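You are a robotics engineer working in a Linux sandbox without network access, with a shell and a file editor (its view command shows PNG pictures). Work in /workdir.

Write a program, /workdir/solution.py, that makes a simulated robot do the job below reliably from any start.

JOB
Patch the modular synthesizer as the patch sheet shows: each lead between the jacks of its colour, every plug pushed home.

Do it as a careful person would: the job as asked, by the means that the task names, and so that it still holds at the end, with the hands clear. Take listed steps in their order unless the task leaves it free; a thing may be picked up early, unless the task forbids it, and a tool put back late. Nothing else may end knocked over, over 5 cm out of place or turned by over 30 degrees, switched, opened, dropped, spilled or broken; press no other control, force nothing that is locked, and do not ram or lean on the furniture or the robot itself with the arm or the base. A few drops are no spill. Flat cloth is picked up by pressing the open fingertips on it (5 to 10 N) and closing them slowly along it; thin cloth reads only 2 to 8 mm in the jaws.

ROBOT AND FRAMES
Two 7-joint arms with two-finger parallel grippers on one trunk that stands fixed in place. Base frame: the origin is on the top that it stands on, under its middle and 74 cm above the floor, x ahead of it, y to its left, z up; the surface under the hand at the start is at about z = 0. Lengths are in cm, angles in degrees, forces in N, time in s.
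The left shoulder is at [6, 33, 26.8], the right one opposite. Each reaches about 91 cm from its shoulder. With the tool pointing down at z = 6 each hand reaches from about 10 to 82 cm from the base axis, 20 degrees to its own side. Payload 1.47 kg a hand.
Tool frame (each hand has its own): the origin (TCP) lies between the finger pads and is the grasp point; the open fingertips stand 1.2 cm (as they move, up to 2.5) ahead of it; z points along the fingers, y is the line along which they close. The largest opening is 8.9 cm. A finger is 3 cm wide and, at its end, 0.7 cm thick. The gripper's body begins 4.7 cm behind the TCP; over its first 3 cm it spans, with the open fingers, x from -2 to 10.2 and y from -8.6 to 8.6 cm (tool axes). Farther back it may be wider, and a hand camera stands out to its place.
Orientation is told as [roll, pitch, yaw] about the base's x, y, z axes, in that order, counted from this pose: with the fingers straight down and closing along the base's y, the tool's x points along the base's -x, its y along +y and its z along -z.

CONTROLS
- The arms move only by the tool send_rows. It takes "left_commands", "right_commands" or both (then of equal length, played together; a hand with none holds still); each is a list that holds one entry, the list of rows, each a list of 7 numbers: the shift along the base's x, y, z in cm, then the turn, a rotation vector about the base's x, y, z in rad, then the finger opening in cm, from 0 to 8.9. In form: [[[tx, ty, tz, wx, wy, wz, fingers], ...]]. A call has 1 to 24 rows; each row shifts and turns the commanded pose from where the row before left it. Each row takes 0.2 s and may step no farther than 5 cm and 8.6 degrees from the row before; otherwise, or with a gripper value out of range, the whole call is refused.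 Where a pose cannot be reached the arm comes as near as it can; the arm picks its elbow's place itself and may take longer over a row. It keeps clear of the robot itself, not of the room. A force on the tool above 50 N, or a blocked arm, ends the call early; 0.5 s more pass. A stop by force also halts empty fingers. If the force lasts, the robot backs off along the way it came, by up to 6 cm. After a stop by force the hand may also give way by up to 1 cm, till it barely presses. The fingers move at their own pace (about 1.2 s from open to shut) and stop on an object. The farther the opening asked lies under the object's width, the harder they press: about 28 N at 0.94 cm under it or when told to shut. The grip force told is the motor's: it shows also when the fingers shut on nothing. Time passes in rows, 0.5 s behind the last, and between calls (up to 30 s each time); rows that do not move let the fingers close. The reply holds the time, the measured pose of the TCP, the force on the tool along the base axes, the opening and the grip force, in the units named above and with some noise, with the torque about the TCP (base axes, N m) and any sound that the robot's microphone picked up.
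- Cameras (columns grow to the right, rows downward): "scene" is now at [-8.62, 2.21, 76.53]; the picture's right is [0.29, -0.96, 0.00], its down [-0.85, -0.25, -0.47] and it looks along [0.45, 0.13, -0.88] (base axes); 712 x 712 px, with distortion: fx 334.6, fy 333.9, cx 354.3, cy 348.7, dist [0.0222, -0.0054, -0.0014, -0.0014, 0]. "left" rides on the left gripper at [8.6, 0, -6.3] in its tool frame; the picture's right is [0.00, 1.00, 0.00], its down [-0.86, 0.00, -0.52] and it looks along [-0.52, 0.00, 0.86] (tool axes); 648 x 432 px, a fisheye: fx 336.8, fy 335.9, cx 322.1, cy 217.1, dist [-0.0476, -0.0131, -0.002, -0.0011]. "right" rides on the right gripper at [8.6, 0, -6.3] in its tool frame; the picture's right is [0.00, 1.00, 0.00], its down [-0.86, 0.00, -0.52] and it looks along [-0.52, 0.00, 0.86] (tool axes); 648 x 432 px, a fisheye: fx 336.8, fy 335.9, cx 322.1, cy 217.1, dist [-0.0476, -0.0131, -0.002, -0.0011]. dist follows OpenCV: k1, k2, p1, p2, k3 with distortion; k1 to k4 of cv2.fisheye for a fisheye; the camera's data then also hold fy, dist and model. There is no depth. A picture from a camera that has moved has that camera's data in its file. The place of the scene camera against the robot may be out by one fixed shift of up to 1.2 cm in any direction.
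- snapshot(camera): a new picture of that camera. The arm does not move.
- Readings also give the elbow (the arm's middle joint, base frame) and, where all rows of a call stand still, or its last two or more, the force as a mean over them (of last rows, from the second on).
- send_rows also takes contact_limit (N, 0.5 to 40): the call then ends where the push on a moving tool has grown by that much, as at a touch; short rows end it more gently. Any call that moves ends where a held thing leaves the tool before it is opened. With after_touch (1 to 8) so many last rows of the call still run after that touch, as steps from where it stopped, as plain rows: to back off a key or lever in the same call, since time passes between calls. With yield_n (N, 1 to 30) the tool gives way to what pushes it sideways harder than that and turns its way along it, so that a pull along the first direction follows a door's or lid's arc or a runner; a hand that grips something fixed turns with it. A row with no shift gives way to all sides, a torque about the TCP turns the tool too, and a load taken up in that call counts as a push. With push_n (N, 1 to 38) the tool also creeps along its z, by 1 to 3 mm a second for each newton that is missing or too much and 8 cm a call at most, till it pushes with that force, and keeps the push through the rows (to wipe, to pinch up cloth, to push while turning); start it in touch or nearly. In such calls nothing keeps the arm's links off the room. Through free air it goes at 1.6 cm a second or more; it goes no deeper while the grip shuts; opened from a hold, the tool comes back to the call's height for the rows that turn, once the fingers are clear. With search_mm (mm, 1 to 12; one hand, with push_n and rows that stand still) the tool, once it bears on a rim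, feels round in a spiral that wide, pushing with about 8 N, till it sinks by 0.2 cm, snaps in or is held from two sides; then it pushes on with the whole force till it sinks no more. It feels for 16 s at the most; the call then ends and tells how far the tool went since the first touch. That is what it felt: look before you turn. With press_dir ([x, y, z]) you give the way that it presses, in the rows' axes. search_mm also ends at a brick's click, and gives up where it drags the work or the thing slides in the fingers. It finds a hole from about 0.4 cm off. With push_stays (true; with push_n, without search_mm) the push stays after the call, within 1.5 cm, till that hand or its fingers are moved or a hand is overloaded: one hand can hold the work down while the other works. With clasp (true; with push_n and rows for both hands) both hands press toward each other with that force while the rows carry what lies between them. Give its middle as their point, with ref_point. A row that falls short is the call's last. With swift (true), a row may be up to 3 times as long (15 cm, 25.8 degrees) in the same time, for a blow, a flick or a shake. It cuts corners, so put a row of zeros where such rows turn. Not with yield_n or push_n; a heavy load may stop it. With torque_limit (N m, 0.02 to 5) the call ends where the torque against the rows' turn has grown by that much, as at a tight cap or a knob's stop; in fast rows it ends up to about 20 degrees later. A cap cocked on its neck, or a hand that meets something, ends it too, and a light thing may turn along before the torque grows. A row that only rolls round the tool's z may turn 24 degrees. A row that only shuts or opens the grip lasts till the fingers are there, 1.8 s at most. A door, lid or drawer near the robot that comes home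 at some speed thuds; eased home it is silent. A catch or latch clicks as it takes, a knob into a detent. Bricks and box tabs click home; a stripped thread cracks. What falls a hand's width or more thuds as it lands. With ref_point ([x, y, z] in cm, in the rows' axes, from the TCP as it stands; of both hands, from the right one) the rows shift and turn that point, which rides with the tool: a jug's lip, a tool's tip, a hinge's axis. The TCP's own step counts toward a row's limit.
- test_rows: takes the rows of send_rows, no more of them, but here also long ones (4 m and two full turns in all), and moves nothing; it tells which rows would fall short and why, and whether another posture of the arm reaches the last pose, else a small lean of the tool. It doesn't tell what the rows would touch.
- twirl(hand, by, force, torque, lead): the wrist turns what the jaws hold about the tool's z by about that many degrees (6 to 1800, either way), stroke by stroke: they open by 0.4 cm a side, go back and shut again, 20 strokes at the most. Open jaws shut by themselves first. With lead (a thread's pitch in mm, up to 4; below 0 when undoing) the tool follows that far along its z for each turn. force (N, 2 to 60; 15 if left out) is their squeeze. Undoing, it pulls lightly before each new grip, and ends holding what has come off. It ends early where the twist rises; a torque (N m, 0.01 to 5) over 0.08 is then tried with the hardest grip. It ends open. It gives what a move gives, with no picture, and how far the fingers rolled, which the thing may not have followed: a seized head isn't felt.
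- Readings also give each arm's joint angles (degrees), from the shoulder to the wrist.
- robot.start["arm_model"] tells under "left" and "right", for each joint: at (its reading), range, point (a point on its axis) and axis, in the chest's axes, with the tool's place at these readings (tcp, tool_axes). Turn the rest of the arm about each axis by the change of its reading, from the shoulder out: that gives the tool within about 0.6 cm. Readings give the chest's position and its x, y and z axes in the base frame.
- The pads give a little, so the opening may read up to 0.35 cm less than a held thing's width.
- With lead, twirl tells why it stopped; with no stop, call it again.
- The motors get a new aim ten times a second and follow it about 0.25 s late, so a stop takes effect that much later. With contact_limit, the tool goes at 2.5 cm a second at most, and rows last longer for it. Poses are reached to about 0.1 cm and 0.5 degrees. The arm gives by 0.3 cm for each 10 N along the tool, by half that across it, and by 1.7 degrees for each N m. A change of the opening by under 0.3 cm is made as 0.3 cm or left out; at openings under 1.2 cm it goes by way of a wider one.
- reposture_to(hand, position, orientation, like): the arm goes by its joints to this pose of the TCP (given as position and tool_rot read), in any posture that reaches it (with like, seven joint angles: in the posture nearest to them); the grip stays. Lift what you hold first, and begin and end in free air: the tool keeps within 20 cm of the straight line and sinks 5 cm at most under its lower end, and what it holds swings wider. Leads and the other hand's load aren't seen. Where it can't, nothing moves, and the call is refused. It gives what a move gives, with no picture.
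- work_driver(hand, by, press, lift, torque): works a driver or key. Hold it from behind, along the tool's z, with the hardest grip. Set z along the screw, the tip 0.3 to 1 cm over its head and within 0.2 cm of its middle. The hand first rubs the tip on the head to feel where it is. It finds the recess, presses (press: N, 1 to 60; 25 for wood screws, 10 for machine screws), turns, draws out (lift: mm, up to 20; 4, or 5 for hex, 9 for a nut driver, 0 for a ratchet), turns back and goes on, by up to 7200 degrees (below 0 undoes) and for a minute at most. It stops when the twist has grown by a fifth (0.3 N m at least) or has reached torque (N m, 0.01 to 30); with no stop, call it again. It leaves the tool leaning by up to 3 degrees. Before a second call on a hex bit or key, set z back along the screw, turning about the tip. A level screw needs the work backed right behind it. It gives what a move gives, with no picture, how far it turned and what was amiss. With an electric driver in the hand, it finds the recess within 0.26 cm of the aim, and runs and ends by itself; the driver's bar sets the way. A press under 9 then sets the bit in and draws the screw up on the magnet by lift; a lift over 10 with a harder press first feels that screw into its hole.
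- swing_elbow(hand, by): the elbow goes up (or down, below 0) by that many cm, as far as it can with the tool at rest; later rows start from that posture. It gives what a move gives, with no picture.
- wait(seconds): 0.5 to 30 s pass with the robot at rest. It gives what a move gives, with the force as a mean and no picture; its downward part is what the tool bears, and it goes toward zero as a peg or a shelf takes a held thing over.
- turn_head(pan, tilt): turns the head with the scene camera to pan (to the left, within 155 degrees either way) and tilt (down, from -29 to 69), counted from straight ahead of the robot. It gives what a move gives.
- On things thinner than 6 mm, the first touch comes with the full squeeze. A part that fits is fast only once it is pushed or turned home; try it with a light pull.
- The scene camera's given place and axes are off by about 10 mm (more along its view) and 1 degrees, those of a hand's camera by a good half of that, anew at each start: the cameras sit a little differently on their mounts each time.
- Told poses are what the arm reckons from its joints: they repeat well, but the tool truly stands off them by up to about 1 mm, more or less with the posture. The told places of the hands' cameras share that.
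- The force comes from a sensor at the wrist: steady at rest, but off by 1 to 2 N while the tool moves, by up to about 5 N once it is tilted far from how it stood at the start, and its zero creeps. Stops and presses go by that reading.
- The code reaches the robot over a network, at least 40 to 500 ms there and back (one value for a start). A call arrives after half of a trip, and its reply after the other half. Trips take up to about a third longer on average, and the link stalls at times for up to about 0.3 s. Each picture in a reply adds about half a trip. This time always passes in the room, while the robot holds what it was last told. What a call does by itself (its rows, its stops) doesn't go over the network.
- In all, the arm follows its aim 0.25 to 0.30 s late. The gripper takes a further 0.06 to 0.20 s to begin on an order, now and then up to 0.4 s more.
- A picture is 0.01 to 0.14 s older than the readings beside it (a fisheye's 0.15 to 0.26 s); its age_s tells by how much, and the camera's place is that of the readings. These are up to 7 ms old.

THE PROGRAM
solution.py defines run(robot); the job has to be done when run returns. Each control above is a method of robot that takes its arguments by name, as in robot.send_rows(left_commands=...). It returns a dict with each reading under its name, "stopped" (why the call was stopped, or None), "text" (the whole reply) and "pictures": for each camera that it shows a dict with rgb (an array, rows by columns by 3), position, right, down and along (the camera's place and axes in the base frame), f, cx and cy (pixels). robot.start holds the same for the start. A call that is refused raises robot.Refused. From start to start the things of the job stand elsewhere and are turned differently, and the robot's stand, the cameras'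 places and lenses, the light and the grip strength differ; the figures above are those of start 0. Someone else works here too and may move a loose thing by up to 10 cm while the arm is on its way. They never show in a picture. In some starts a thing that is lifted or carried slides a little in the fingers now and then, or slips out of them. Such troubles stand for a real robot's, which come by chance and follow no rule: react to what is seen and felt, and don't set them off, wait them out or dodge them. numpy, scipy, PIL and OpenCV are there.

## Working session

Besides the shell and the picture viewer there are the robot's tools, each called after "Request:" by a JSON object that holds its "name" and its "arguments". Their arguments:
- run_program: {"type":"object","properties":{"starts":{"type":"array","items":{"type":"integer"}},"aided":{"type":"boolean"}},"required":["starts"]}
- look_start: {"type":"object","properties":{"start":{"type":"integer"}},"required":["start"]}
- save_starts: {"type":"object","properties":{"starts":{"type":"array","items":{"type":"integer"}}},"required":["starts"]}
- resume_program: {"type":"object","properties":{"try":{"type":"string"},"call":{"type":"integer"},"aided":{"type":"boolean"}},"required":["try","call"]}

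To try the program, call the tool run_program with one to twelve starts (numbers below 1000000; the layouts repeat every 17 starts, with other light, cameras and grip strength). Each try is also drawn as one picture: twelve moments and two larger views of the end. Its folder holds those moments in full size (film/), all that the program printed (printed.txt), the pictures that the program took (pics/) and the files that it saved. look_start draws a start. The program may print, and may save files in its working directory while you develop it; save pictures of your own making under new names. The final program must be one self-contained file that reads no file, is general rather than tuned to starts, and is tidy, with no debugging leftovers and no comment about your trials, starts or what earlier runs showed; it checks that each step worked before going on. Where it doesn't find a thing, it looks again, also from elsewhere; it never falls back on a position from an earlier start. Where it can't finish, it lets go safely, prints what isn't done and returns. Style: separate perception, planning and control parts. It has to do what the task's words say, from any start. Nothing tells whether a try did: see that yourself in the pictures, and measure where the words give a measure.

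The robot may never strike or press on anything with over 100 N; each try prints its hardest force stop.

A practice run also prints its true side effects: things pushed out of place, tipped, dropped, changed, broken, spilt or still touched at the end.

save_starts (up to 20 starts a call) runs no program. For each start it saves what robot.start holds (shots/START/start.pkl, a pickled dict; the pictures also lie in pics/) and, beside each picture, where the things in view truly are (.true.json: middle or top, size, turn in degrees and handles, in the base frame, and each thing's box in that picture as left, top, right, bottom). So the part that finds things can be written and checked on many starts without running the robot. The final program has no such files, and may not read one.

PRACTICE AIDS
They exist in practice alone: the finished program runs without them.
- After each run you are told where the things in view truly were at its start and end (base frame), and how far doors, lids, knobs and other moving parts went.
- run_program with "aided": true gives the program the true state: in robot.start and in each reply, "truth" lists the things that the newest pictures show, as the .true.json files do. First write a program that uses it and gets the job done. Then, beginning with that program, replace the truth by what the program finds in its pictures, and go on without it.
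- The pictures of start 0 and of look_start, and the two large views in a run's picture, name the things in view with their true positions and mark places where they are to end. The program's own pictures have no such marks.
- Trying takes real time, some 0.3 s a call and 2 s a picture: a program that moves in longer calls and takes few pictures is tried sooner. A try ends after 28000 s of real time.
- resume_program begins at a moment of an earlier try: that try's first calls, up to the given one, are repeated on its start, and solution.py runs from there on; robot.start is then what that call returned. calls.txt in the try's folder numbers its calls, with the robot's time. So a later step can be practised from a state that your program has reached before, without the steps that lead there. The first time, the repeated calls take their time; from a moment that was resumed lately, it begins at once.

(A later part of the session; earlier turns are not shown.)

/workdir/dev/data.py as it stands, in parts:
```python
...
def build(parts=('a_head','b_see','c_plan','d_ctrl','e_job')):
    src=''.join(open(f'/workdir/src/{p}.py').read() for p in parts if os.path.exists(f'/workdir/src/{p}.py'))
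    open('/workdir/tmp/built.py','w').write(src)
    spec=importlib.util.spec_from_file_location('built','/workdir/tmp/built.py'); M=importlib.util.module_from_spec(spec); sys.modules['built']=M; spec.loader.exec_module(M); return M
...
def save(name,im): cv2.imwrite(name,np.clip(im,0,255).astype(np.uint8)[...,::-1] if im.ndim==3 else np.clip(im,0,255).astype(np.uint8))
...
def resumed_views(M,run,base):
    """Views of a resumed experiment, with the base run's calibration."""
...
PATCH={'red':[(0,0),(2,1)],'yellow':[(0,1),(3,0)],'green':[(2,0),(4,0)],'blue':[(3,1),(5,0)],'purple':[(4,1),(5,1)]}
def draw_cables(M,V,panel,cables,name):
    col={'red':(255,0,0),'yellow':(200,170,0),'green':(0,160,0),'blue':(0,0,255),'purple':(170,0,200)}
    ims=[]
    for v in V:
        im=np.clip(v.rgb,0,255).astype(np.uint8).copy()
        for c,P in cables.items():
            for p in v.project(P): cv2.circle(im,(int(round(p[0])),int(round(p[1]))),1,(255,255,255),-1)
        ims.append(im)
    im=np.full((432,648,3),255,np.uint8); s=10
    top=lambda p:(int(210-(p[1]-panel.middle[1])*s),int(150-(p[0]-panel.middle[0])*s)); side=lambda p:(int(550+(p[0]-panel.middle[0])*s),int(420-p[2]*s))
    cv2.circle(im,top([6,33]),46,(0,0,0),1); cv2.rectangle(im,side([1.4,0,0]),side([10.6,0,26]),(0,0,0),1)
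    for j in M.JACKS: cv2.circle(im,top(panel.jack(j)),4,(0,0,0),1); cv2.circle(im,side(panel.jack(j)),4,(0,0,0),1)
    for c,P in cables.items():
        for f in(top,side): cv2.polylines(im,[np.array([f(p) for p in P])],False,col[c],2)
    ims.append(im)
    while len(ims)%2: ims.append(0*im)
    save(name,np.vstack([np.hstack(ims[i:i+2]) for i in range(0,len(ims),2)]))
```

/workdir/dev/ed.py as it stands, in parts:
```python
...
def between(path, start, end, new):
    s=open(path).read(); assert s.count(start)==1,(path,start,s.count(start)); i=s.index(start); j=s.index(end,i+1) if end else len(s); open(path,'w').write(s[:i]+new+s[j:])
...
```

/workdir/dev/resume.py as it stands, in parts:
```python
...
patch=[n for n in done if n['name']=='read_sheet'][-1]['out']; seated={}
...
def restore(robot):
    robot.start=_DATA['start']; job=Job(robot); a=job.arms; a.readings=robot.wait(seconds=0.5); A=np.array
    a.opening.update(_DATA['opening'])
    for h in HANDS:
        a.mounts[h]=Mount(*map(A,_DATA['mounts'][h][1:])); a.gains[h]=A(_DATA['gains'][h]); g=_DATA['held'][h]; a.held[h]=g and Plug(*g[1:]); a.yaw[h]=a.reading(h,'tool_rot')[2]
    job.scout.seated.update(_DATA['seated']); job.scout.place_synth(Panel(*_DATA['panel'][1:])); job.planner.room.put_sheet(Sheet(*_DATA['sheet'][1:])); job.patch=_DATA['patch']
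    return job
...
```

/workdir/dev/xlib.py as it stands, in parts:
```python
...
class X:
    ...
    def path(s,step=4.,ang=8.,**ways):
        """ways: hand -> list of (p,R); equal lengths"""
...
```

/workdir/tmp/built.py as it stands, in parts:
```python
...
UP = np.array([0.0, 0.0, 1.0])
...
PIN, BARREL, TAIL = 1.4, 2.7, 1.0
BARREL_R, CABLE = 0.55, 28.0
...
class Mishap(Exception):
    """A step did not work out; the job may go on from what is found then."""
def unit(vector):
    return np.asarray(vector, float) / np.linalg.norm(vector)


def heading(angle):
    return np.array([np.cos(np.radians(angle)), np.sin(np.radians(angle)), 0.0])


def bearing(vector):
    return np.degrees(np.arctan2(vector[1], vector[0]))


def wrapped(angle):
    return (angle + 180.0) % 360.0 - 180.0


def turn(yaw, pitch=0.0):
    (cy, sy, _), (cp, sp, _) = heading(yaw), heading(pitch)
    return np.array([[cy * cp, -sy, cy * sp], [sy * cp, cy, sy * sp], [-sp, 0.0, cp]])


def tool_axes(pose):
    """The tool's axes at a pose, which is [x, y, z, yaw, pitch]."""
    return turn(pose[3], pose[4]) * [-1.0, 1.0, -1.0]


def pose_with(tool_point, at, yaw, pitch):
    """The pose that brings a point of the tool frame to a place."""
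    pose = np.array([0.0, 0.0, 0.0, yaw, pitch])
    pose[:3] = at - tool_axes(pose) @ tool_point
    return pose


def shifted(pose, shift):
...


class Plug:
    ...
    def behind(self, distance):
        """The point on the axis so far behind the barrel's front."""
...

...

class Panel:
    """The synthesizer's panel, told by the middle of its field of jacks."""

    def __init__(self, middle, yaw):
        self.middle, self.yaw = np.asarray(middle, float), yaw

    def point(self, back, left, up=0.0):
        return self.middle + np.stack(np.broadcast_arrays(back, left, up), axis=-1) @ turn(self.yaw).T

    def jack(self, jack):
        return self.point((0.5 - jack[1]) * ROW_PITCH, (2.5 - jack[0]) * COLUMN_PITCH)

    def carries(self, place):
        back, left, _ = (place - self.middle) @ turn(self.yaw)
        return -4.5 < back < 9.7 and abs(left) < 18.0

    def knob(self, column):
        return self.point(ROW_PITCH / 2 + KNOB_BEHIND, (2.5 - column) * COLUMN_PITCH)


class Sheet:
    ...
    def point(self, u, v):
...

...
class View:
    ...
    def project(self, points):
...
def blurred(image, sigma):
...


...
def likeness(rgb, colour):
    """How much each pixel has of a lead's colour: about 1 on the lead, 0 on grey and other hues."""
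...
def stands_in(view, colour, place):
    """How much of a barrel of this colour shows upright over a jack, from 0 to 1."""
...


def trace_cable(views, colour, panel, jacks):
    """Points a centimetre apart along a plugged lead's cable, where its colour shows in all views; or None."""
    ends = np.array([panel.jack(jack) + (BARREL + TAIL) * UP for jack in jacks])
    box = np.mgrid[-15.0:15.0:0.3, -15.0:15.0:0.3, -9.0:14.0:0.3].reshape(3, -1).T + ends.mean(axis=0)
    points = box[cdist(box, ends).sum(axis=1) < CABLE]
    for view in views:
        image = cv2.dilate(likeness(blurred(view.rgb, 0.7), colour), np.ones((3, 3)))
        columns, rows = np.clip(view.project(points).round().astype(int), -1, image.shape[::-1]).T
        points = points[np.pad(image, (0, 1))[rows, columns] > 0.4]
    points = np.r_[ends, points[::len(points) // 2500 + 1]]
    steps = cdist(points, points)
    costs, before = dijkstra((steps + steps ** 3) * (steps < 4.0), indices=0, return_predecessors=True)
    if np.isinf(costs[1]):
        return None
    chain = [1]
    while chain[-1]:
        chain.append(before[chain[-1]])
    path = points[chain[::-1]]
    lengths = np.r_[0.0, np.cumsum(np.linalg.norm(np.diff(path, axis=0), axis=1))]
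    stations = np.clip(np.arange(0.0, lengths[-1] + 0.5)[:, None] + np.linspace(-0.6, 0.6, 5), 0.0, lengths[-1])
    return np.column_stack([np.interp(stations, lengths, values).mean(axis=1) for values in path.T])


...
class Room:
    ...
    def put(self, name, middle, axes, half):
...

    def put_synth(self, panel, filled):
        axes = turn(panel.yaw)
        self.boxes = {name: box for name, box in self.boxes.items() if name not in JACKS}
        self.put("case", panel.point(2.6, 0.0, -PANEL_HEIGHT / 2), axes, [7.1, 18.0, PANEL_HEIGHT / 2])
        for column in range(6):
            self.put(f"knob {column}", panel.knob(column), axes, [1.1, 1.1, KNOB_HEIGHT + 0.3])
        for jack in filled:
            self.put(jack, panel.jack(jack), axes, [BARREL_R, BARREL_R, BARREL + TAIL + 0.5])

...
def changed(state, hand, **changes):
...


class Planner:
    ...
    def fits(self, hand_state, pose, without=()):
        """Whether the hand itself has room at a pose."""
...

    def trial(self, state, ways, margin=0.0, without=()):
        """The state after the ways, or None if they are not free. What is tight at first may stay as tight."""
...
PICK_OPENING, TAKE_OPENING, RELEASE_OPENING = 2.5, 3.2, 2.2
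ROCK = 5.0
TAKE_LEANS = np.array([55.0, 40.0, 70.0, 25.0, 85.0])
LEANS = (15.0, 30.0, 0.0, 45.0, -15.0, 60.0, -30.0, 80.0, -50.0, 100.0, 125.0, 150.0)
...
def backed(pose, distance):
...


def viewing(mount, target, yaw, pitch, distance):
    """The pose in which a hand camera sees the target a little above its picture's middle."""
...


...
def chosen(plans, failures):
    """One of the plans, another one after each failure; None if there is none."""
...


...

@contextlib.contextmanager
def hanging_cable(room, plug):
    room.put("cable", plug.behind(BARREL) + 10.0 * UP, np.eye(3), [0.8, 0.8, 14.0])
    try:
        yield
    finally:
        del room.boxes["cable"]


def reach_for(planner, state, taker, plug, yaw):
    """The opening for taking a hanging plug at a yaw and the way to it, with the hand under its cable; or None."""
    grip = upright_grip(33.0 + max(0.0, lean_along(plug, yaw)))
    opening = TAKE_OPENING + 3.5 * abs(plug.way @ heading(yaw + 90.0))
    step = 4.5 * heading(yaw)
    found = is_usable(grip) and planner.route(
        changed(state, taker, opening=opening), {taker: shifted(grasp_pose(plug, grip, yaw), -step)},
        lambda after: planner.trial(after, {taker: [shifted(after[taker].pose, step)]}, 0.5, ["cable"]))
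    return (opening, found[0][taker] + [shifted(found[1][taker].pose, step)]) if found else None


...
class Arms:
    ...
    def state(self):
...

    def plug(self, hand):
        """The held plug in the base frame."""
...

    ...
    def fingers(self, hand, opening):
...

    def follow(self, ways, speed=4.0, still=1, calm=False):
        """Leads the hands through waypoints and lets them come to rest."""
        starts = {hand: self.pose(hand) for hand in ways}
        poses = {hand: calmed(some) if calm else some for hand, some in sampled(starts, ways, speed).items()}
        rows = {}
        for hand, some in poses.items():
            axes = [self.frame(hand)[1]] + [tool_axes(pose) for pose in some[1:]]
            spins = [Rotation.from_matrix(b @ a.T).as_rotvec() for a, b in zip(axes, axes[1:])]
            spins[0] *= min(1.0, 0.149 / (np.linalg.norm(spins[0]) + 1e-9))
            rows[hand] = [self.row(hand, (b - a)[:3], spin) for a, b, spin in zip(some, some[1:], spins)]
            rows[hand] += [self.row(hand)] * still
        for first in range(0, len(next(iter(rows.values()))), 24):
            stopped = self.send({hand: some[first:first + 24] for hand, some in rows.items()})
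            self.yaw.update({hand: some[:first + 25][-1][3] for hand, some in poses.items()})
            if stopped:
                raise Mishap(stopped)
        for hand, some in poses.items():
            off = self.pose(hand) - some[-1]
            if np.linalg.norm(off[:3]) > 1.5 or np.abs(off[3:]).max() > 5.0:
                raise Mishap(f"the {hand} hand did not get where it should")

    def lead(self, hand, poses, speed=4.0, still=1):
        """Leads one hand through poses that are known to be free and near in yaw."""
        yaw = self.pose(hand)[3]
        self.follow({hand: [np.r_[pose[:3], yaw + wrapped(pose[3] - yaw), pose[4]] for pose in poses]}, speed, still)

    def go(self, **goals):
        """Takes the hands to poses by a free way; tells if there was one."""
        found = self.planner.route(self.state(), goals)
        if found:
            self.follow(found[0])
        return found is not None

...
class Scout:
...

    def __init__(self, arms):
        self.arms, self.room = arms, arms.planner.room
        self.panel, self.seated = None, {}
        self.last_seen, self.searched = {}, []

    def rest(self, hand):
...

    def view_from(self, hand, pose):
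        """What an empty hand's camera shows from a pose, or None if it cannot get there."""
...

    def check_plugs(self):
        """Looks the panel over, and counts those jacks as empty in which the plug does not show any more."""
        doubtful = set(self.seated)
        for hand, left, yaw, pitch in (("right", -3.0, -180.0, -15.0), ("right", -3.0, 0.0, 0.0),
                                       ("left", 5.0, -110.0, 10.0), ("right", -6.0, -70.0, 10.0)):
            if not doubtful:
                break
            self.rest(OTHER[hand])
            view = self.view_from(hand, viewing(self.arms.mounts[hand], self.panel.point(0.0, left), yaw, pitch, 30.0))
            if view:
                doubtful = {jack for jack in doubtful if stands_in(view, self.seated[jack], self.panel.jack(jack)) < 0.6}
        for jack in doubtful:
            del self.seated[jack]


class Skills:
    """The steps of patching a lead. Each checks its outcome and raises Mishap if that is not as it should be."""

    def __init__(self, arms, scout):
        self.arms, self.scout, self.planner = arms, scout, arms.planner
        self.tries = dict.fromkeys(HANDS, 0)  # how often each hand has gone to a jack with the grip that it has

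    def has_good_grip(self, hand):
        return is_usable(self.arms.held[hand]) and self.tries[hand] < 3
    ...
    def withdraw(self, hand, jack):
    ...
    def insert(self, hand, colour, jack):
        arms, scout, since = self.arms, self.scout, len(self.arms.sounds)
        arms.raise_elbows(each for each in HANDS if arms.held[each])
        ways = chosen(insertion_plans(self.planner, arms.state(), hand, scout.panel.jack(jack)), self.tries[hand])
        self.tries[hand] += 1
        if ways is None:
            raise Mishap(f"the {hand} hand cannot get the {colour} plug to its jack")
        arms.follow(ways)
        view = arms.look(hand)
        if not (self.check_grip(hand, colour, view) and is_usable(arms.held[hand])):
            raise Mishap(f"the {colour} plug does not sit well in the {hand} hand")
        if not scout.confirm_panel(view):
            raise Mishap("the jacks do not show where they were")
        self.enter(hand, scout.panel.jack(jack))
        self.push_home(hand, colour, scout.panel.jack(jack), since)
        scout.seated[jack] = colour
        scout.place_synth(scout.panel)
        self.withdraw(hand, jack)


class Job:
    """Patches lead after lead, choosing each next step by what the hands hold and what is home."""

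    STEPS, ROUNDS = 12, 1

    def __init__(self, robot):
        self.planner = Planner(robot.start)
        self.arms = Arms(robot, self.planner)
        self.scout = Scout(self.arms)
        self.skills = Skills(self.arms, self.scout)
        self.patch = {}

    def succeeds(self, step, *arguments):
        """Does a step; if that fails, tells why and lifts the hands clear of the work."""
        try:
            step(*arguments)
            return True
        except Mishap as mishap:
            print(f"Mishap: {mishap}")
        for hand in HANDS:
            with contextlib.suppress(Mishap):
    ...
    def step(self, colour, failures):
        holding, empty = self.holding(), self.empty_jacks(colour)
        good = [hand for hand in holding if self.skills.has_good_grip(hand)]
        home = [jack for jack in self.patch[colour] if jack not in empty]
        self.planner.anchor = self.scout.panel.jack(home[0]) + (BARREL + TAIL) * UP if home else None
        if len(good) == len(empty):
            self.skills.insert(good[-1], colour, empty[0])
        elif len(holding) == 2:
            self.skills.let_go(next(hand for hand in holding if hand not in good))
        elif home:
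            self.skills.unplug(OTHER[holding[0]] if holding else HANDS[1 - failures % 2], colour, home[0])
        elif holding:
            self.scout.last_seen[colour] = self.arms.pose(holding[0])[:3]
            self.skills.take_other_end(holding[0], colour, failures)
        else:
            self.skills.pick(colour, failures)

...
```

```bash
cd /workdir; python - <<'E'
import sys; sys.path.insert(0,'dev'); from ed import *
between(B,'def trace_cable(',None,'''def find_cable(views, colour, tails):
    """The cable between two tails, as the points that have its colour in nearly all views and hang together."""
    box = np.mgrid[-15.0:15.0:0.3, -15.0:15.0:0.3, -9.0:14.0:0.3].reshape(3, -1).T + tails.mean(axis=0)
    points = box[cdist(box, tails).sum(axis=1) < CABLE]
    missed = np.zeros(len(points))
    for view in views:
        image = cv2.dilate(likeness(blurred(view.rgb, 0.7), colour), np.ones((3, 3)))
        columns, rows = np.clip(view.project(points).round().astype(int), -1, image.shape[::-1]).T
        missed += np.pad(image, (0, 1))[rows, columns] < 0.4
        points, missed = (values[missed <= len(views) - 3] for values in (points, missed))
    points = np.r_[tails, points[::len(points) // 2500 + 1]]
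    steps = cdist(points, points)
    stations = dijkstra(steps * (steps < 2.0), indices=[0, 1])
    linked = stations.min(axis=0) < 0.7 * CABLE
    return Cable(tails, points[linked], stations[:, linked])


''')
sub(A,'''class Panel:
''','''class Cable:
    """A plugged lead's cable: its plugs' tails, points on it, and how far along it they are from each tail."""

    def __init__(self, tails, points, stations):
        self.tails, self.points, self.stations = tails, points, stations

    def piece(self, end, station):
        """The place and the direction of the cable so far from a tail, or None if it does not show clearly there."""
        along = self.stations[end] - station
        near = np.abs(along) < 1.6
        if near.sum() < 8 or np.ptp(along[near]) < 2.0:
            return None
        way, place = np.polyfit(along[near], self.points[near], 1)
        scatter = np.linalg.norm(self.points[near] - place - np.outer(along[near], way), axis=1).mean()
        return (place, unit(way)) if scatter < 0.7 else None


class Panel:
''')
sub(A,'''    def carries(self, place):''','''    def tail(self, jack):
        """Where the cable leaves a plug that is home."""
        return self.jack(jack) + (BARREL + TAIL) * UP

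    def carries(self, place):''')
sub(E_,"self.scout.panel.jack(home[0]) + (BARREL + TAIL) * UP if home","self.scout.panel.tail(home[0]) if home")
# room: temporary boxes
sub(C,'''    def put_synth(self, panel, filled):''','''    @contextlib.contextmanager
    def having(self, name, *box):
        self.put(name, *box)
        try:
            yield
        finally:
            del self.boxes[name]

    def put_synth(self, panel, filled):''')
between(C,'@contextlib.contextmanager\ndef hanging_cable','def reach_for(','''def hanging_cable(room, plug):
    return room.having("cable", plug.behind(BARREL) + 10.0 * UP, np.eye(3), [0.8, 0.8, 14.0])


''')
s=open(C).read().rstrip('\n')+'''


def stand_gap(planner, cable):
    """How near a cable comes to the axis of an arm's stand."""
    stands = [model.points[0, :2] for model in planner.models.values()]
    return np.percentile(cdist(cable.points[:, :2], stands).min(axis=1), 1.0)


def drawn_back(cable, end, station, panel):
    """A place behind the jacks at which a point of a cable leaves little slack in it."""
    near, far = cable.tails[end], cable.tails[1 - end]
    outward = np.sign((near - far) @ heading(panel.yaw + 90.0))
    places = [near + 2.5 * UP + (station - 4.5) * heading(panel.yaw + outward * angle) for angle in range(50, -51, -5)]
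    return next((place for place in places if np.linalg.norm(place - far) < CABLE - station - 2.5), None)


def drawing_plans(planner, state, cable, others, panel):
    """Ways to draw a cable back from the arm's stand: (hand, approach, pose of the grip, poses of the pull)."""
    for station, end, pitch in itertools.product((9.0, 10.0, 8.0, 7.0, 11.0, 6.0), (0, 1), (-25.0, -10.0, -38.0)):
        piece, goal = cable.piece(end, station), drawn_back(cable, end, station, panel)
        if piece is None or goal is None or abs(piece[1][2]) > 0.75 or (goal - piece[0]) @ heading(panel.yaw) < 3.0:
            continue
        hand = "left" if cable.tails[end][1] > cable.tails[1 - end][1] else "right"
        ready, pose = changed(state, hand, opening=CABLE_OPENING), pose_with(CABLE_GRIP, piece[0], bearing(piece[1]), pitch)
        swept = np.abs((others - pose[:3]) @ tool_axes(pose) - [0.0, 0.0, -1.0]) < [1.7, CABLE_OPENING / 2 + 0.4, 3.6]
        if swept.all(axis=1).sum() > 3:
            continue
        swing = np.clip(wrapped(bearing(cable.tails[1 - end] - goal) - pose[3]), -90.0, 90.0)
        top = (piece[0] + goal) / 2 + 2.0 * UP
        pull = [pose_with(CABLE_GRIP, top, pose[3] + swing / 2, pitch), pose_with(CABLE_GRIP, goal, pose[3] + swing, pitch)]

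        def goes_on(after):
            rounds = [0.0, 0.0, 0.0, after[hand].pose[3] - pose[3], 0.0]
            return planner.trial(after, {hand: [each + rounds for each in (pose, *pull, backed(pull[-1], 6.0))]})

        approach = planner.fits(ready[hand], pose) and planner.approach(ready, hand, backed(pose, 7.0), goes_on)
        if approach:
            yield hand, approach, pose, pull


'''
open(C,'w').write(s)
sub(C,"ROCK = 5.0\n","CABLE_OPENING, CABLE_GRIP = 2.4, np.array([0.0, 0.0, 1.3])\nROCK, STAND_GAP = 5.0, 8.7\n")
sub(D,"def follow(self, ways, speed=4.0, still=1, calm=False):","def follow(self, ways, speed=4.0, still=1, calm=False, **options):")
sub(D,"some[first:first + 24] for hand, some in rows.items()})","some[first:first + 24] for hand, some in rows.items()}, **options)")
between(D,'    def lead(self, hand, poses','    def go(self','''    def lead(self, hand, poses, speed=4.0, still=1, **options):
        """Leads one hand through poses that are known to be free and near in yaw."""
        yaw = self.pose(hand)[3]
        poses = [np.r_[pose[:3], yaw + wrapped(pose[3] - yaw), pose[4]] for pose in poses]
        self.follow({hand: poses}, speed, still, **options)

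''')
between(E_,'    def check_plugs(self):','class Skills:','''    def above_cables(self):
        return self.room.having("cables", self.panel.middle, turn(self.panel.yaw), [11.0, 18.0, 12.0])

    def inspect(self):
        """Views of the patched panel from several sides. Jacks in which no plug shows count as empty again."""
        self.rest("right")
        with self.above_cables():
            views = [self.view_from("left", viewing(self.arms.mounts["left"], self.panel.point(-1.0, left, 3.0), *angles, 30.0))
                     for left, *angles in self.INSPECTIONS]
        views = list(filter(None, views))
        if len(views) < 3:
            raise Mishap("the panel could not be looked over")
        self.seated = {jack: colour for jack, colour in self.seated.items()
                       if max(stands_in(view, colour, self.panel.jack(jack)) for view in views) > 0.5}
        return views


''')
sub(E_,'''    def __init__(self, arms):
        self.arms, self.room''','''    # Where to look at the patched panel from: the place left of its middle, the yaw and the pitch.
    INSPECTIONS = [(6.0, -95.0, -15.0), (3.0, -150.0, 0.0), (6.0, -150.0, -32.0), (0.0, -205.0, -25.0)]

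    def __init__(self, arms):
        self.arms, self.room''')
sub(E_,'''        self.withdraw(hand, jack)

''','''        self.withdraw(hand, jack)

    # ---- Keeping the cables off the robot

    def draw_back(self, colour, cables, tries):
        """Takes a cable that leans toward an arm's stand and lays it back over the panel."""
        arms, panel = self.arms, self.scout.panel
        others = np.vstack([np.zeros((0, 3))] + [cable.points for each, cable in cables.items() if each != colour])
        plan = chosen(drawing_plans(self.planner, arms.state(), cables[colour], others, panel), tries)
        if plan is None:
            raise Mishap(f"the {colour} cable cannot be got at")
        hand, approach, pose, pull = plan
        arms.approach(hand, CABLE_OPENING, approach)
        arms.lead(hand, [pose], 2.0, 0)
        try:
            if arms.fingers(hand, 0.0) < 0.15:
                raise Mishap(f"the {hand} hand missed the {colour} cable")
            arms.lead(hand, pull, 0.8, 0, contact_limit=5.0)
        finally:
            arms.fingers(hand, CABLE_OPENING)
            arms.lead(hand, [backed(arms.pose(hand), 6.0), shifted(backed(arms.pose(hand), 6.0), 8.0 * UP)], 2.5, 0)

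''')
E
cat > tmp/x.py <<'E'
def cables_now(job):
    sc=job.scout; views=sc.inspect(); C={c:find_cable(views,c,np.array([sc.panel.tail(j) for j in job.patch[c]])) for c in job.patch}
    print(_R.t,len(sc.seated),{c:(len(k.points),round(stand_gap(job.planner,k),1)) for c,k in C.items()}); return C
def run(robot):
    job=restore(robot); a=job.arms; sc=job.scout
    C=cables_now(job)
    for c in ('green','red'):
        others=np.vstack([k.points for e,k in C.items() if e!=c])
        for p in itertools.islice(drawing_plans(job.planner,a.state(),C[c],others,sc.panel),3): print(c,p[0],p[1][0],p[2],p[3])
        job.succeeds(job.skills.draw_back,c,C,0)
        C=cables_now(job)
    sc.rest('left')
E
python dev/resume.py runs/016_start40 302 tmp/x.py
```

```text
(no output)
```

Request:
{"name": "resume_program", "arguments": {"try": "016_start40", "call": 302, "aided": true}}

```text
start 40: the program ran to its end; ended at 552 s after 39 calls; force stops 0; side effects: synth red lead is still touched; synth green lead is still touched; picture: runs/021_start40/film.png
truly, at the start (base frame, cm): red patch lead middle [27.0, 65.7, 0.8]; red plug middle [17.2, 67.4, 1.1], turned -88.0 degrees; red plug middle [17.3, 63.4, 1.1], turned -88.0 degrees; yellow patch lead middle [27.2, 57.8, 0.8]; yellow plug middle [17.4, 59.4, 1.1], turned -88.0 degrees; yellow plug middle [17.6, 55.4, 1.1], turned -88.0 degrees; green patch lead middle [25.4, 6.5, 0.8]; green plug middle [15.6, 8.5, 1.1], turned -90.0 degrees; green plug middle [15.6, 4.5, 1.1], turned -90.0 degrees; blue patch lead middle [25.4, -1.5, 0.8]; blue plug middle [15.6, 0.5, 1.1], turned -90.0 degrees; blue plug middle [15.6, -3.5, 1.1], turned -90.0 degrees; purple patch lead middle [25.4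, -9.5, 0.8]; purple plug middle [15.6, -7.5, 1.1], turned -90.0 degrees; purple plug middle [15.6, -11.5, 1.1], turned -90.0 degrees; teal t-shirt middle [27.2, 83.2, 4.8], its own corners (two of the hem, then the upper outer ends) [[28.1, 73.8, 0.7], [25.3, 84.2, 0.6], [40.2, 75.1, 1.6], [21.3, 76.3, 0.5]], the middle of its top edge [30.5, 94.2, 0.9], 12% lying open
truly, at the end (base frame, cm): red patch lead middle [14.3, 40.3, 9.4]; red plug middle [16.9, 33.3, 6.4], turned -19.0 degrees; red plug middle [20.6, 44.5, 6.5], turned 106.0 degrees; yellow patch lead middle [16.9, 36.1, 8.1]; yellow plug middle [16.6, 44.4, 6.5], turned 105.0 degrees; yellow plug middle [21.0, 27.9, 6.4], turned -96.0 degrees; green patch lead middle [16.9, 29.4, 12.1]; green plug middle [20.9, 33.4, 6.5], turned -99.0 degrees; green plug middle [21.2, 22.3, 6.4], turned 76.0 degrees; blue patch lead middle [15.6, 22.5, 8.9]; blue plug middle [21.3, 16.8, 6.4], turned 76.0 degrees; blue plug middle [17.0, 27.8, 6.4], turned -176.0 degrees; purple patch lead middle [13.8, 19.2, 6.4]; purple plug middle [17.3, 16.7, 6.4], turned 78.0 degrees; purple plug middle [17.2, 22.2, 6.4], turned -176.0 degrees; teal t-shirt middle [27.2, 83.2, 4.8], its own corners (two of the hem, then the upper outer ends) [[28.1, 73.8, 0.7], [25.3, 84.2, 0.6], [40.2, 75.1, 1.6], [21.3, 76.3, 0.5]], the middle of its top edge [30.5, 94.2, 0.9], 12% lying open
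500.4 10 {'red': (1735, np.float64(5.7)), 'yellow': (1328, np.float64(6.7)), 'green': (1186, np.float64(7.0)), 'blue': (1422, np.float64(10.2)), 'purple': (1012, np.float64(13.7))}
Mishap: the green cable cannot be got at
526.4 10 {'red': (1733, np.float64(5.7)), 'yellow': (1287, np.float64(6.7)), 'green': (1207, np.float64(7.0)), 'blue': (1433, np.float64(10.2)), 'purple': (1090, np.float64(13.7))}
Mishap: the red cable cannot be got at
544.2 10 {'red': (1726, np.float64(5.7)), 'yellow': (1346, np.float64(6.9)), 'green': (1229, np.float64(7.0)), 'blue': (1408, np.float64(10.2)), 'purple': (1006, np.float64(13.7))}
cpu 24.8 t 551.6
```

```bash
cd /workdir; python - <<'E'
import sys; sys.path.insert(0,'dev'); from ed import *
sub('/workdir/dev/data.py',"        for f in(top,side): cv2.polylines(im,[np.array([f(p) for p in P])],False,col[c],2)","        for f in(top,side):\n            for p in P: cv2.circle(im,f(p),1,col[c],-1)")
sub('/workdir/dev/data.py',"            for p in v.project(P): cv2.circle(im,(int(round(p[0])),int(round(p[1]))),1,(255,255,255),-1)","            for p in v.project(P[::max(1,len(P)//40)]): cv2.circle(im,(int(round(p[0])),int(round(p[1]))),1,(255,255,255),-1)")
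sub('/workdir/dev/data.py',"""    while len(ims)%2: ims.append(0*im)
    save(name,np.vstack([np.hstack(ims[i:i+2]) for i in range(0,len(ims),2)]))""","""    ims=[cv2.resize(i,None,fx=.75,fy=.75,interpolation=cv2.INTER_AREA) for i in ims]
    while len(ims)%3: ims.append(0*ims[0])
    save(name,np.vstack([np.hstack(ims[i:i+3]) for i in range(0,len(ims),3)]))""")
E
cat > tmp/t.py <<'E'
import sys,time; sys.path.insert(0,'dev'); from data import *
np.set_printoptions(precision=1,suppress=True,linewidth=200)
M=build(); V,panel=resumed_views(M,sys.argv[1],sys.argv[2]); V=[V[int(i)] for i in sys.argv[3:]] or V[-4:]; C={}
for c,j in PATCH.items():
    t=time.time(); K=M.find_cable(V,c,np.array([panel.tail(x) for x in j])); P=K.points
    C[c]=P; d=np.linalg.norm(P[:,:2]-[6,33],axis=1); print(c,len(P),'near %.1f'%np.percentile(d,1),P[d.argmin()],'mean',P.mean(0),'top %.1f'%P[:,2].max(),'%.1fs'%(time.time()-t),[round(max(M.stands_in(v,c,panel.jack(x)) for v in V),2) for x in j])
print([(t['name'],t['centre']) for t in V[-1].truth or [] if 'lead' in t['name']])
draw_cables(M,V,panel,C,'tmp/m.png')
E
python tmp/t.py runs/021_start40 runs/016_start40
```

```text
red 1726 near 5.8 [ 8.3 38.   3.2] mean [14.7 40.   8.1] top 13.1 1.0s [np.float64(1.0), np.float64(1.0)]
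yellow 1346 near 7.0 [11.6 34.   0.8] mean [16.9 34.9  6.9] top 12.8 0.6s [np.float64(1.0), np.float64(1.0)]
green 1229 near 7.0 [12.7 32.9 14.3] mean [18.4 28.4 10.2] top 16.4 0.6s [np.float64(1.0), np.float64(1.0)]
blue 1408 near 10.2 [12.9 25.8  6.8] mean [15.9 22.2  6.7] top 13.7 0.8s [np.float64(1.0), np.float64(1.0)]
purple 1006 near 13.7 [13.7 22.4  7.1] mean [15.2 18.9  6.1] top 13.1 0.6s [np.float64(0.97), np.float64(0.72)]
[('red patch lead', [14.3, 40.3, 9.4]), ('yellow patch lead', [16.9, 36.1, 8.1]), ('green patch lead', [16.9, 29.4, 12.1]), ('blue patch lead', [15.6, 22.5, 8.9]), ('purple patch lead', [13.8, 19.2, 6.4])]
```

View /workdir/tmp/m.png

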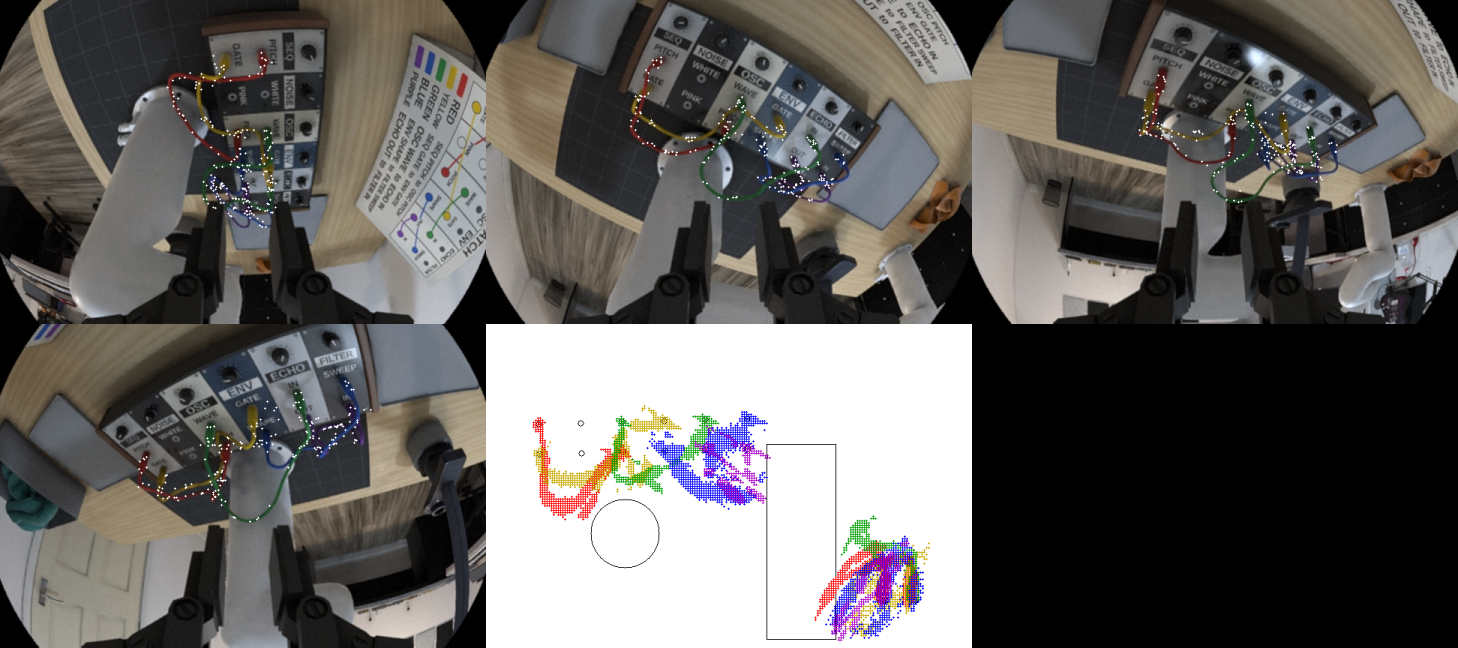

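```bash
cd /workdir; ls; wc -l src/*; cat build.sh; cat src/a_head.py
```

```text
build.sh
dev
pics
runs
shots
solution.py
src
start0
tmp
  175 src/a_head.py
  441 src/b_see.py
  533 src/c_plan.py
  163 src/d_ctrl.py
  499 src/e_job.py
 1811 total
#!/bin/bash
cd /workdir; cat src/a_head.py src/b_see.py src/c_plan.py src/d_ctrl.py src/e_job.py "$@" > solution.py && python -c "import ast;ast.parse(open('solution.py').read())" && wc -l solution.py
"""Patch a modular synthesizer as its patch sheet shows.

One hand picks a lead up by a plug and lets it hang, the other takes the
hanging plug, and each hand then pushes its plug home in its jack.
Lengths are in cm, angles in degrees, forces in N.
"""
import contextlib
import itertools

import cv2
import numpy as np
from scipy.optimize import least_squares
from scipy.sparse.csgraph import dijkstra
from scipy.spatial.distance import cdist
from scipy.spatial.transform import Rotation

# =============================================================================
# Shapes of the things and of the gripper
# =============================================================================

HANDS = ("left", "right")
OTHER = {"left": "right", "right": "left"}
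SIDE = {"left": 1.0, "right": -1.0}
UP = np.array([0.0, 0.0, 1.0])

# Hue and usual strength of each colour of lead.
COLOURS = {"red": (3.0, 0.68), "yellow": (47.0, 0.68), "green": (125.0, 0.48),
           "blue": (223.0, 0.55), "purple": (282.0, 0.42)}

# A plug is told by the middle of its barrel's front face and the way its pin points.
PIN, BARREL, TAIL = 1.4, 2.7, 1.0
BARREL_R, CABLE = 0.55, 28.0
LYING_HEIGHT = 1.05

# A jack is (column, row): columns from the left, row 0 the upper and farther one.
JACKS = list(itertools.product(range(6), range(2)))
COLUMN_PITCH, ROW_PITCH, PANEL_HEIGHT = 5.554, 4.0, 5.3
KNOB_BEHIND, KNOB_HEIGHT = 5.6, 1.3

# The sheet: right of its middle (u) and up its slope (v).
SHEET_SIZE, SHEET_LEAN = (42.0, 29.7), 27.0
SHEET_PITCH, SHEET_ROWS, SHEET_KNOBS, SHEET_FRAME = 6.55, (19.3, 13.9), 23.8, (12.0, 26.8)

# The two corners of a fingertip in the tool frame: off and on the camera's side.
HEEL, TOE = np.array([-1.5, 0.0, 2.42]), np.array([1.5, 0.0, 2.45])


class Mishap(Exception):
    """A step did not work out; the job may go on from what is found then."""


def unit(vector):
    return np.asarray(vector, float) / np.linalg.norm(vector)


def heading(angle):
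    return np.array([np.cos(np.radians(angle)), np.sin(np.radians(angle)), 0.0])


def bearing(vector):
    return np.degrees(np.arctan2(vector[1], vector[0]))


def wrapped(angle):
    return (angle + 180.0) % 360.0 - 180.0


def turn(yaw, pitch=0.0):
    (cy, sy, _), (cp, sp, _) = heading(yaw), heading(pitch)
    return np.array([[cy * cp, -sy, cy * sp], [sy * cp, cy, sy * sp], [-sp, 0.0, cp]])


def tool_axes(pose):
    """The tool's axes at a pose, which is [x, y, z, yaw, pitch]."""
    return turn(pose[3], pose[4]) * [-1.0, 1.0, -1.0]


def pose_with(tool_point, at, yaw, pitch):
    """The pose that brings a point of the tool frame to a place."""
    pose = np.array([0.0, 0.0, 0.0, yaw, pitch])
    pose[:3] = at - tool_axes(pose) @ tool_point
    return pose


def shifted(pose, shift):
    return pose + np.r_[shift, 0.0, 0.0]


class Plug:
    def __init__(self, front, way):
        self.front, self.way = np.asarray(front, float), unit(way)

    def behind(self, distance):
        """The point on the axis so far behind the barrel's front."""
        return self.front - np.multiply.outer(distance, self.way)

    @property
    def tip(self):
        return self.behind(-PIN)

    def in_base(self, place, axes):
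        return Plug(place + axes @ self.front, axes @ self.way)

    def squeezed(self, across):
        """As two pads that close along a direction turn it."""
        way = unit(self.way - across * (self.way @ across))
        return Plug(self.behind(BARREL / 2) + BARREL / 2 * way, way)

    def in_tool(self, place, axes):
        """As the closed pads hold it: in the plane between them."""
        plug = self.squeezed(axes[:, 1])
        return Plug((plug.front - place) @ axes * [1.0, 0.0, 1.0], plug.way @ axes)

    @property
    def slant(self):
        """Of a held plug: its angle from the fingers toward the camera."""
        return np.degrees(np.arctan2(self.way[0], self.way[2]))


class Cable:
    """A plugged lead's cable: its plugs' tails, points on it, and how far along it they are from each tail."""

    def __init__(self, tails, points, stations):
        self.tails, self.points, self.stations = tails, points, stations

    def piece(self, end, station):
        """The place and the direction of the cable so far from a tail, or None if it does not show clearly there."""
        along = self.stations[end] - station
        near = np.abs(along) < 1.6
        if near.sum() < 8 or np.ptp(along[near]) < 2.0:
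            return None
        way, place = np.polyfit(along[near], self.points[near], 1)
        scatter = np.linalg.norm(self.points[near] - place - np.outer(along[near], way), axis=1).mean()
        return (place, unit(way)) if scatter < 0.7 else None


class Panel:
    """The synthesizer's panel, told by the middle of its field of jacks."""

    def __init__(self, middle, yaw):
        self.middle, self.yaw = np.asarray(middle, float), yaw

    def point(self, back, left, up=0.0):
        return self.middle + np.stack(np.broadcast_arrays(back, left, up), axis=-1) @ turn(self.yaw).T

    def jack(self, jack):
        return self.point((0.5 - jack[1]) * ROW_PITCH, (2.5 - jack[0]) * COLUMN_PITCH)

    def tail(self, jack):
        """Where the cable leaves a plug that is home."""
        return self.jack(jack) + (BARREL + TAIL) * UP

    def carries(self, place):
        back, left, _ = (place - self.middle) @ turn(self.yaw)
        return -4.5 < back < 9.7 and abs(left) < 18.0

    def knob(self, column):
        return self.point(ROW_PITCH / 2 + KNOB_BEHIND, (2.5 - column) * COLUMN_PITCH)


class Sheet:
    """The patch sheet, told by the middle of its lower edge."""

    def __init__(self, foot, yaw):
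        self.foot, self.yaw = np.asarray(foot, float), yaw
        self.back, left, self.up = turn(yaw, SHEET_LEAN).T
        self.right = -left

    def point(self, u, v):
        return self.foot + np.multiply.outer(u, self.right) + np.multiply.outer(v, self.up)

    def disc(self, jack):
        return (jack[0] - 2.5) * SHEET_PITCH, SHEET_ROWS[jack[1]]
```

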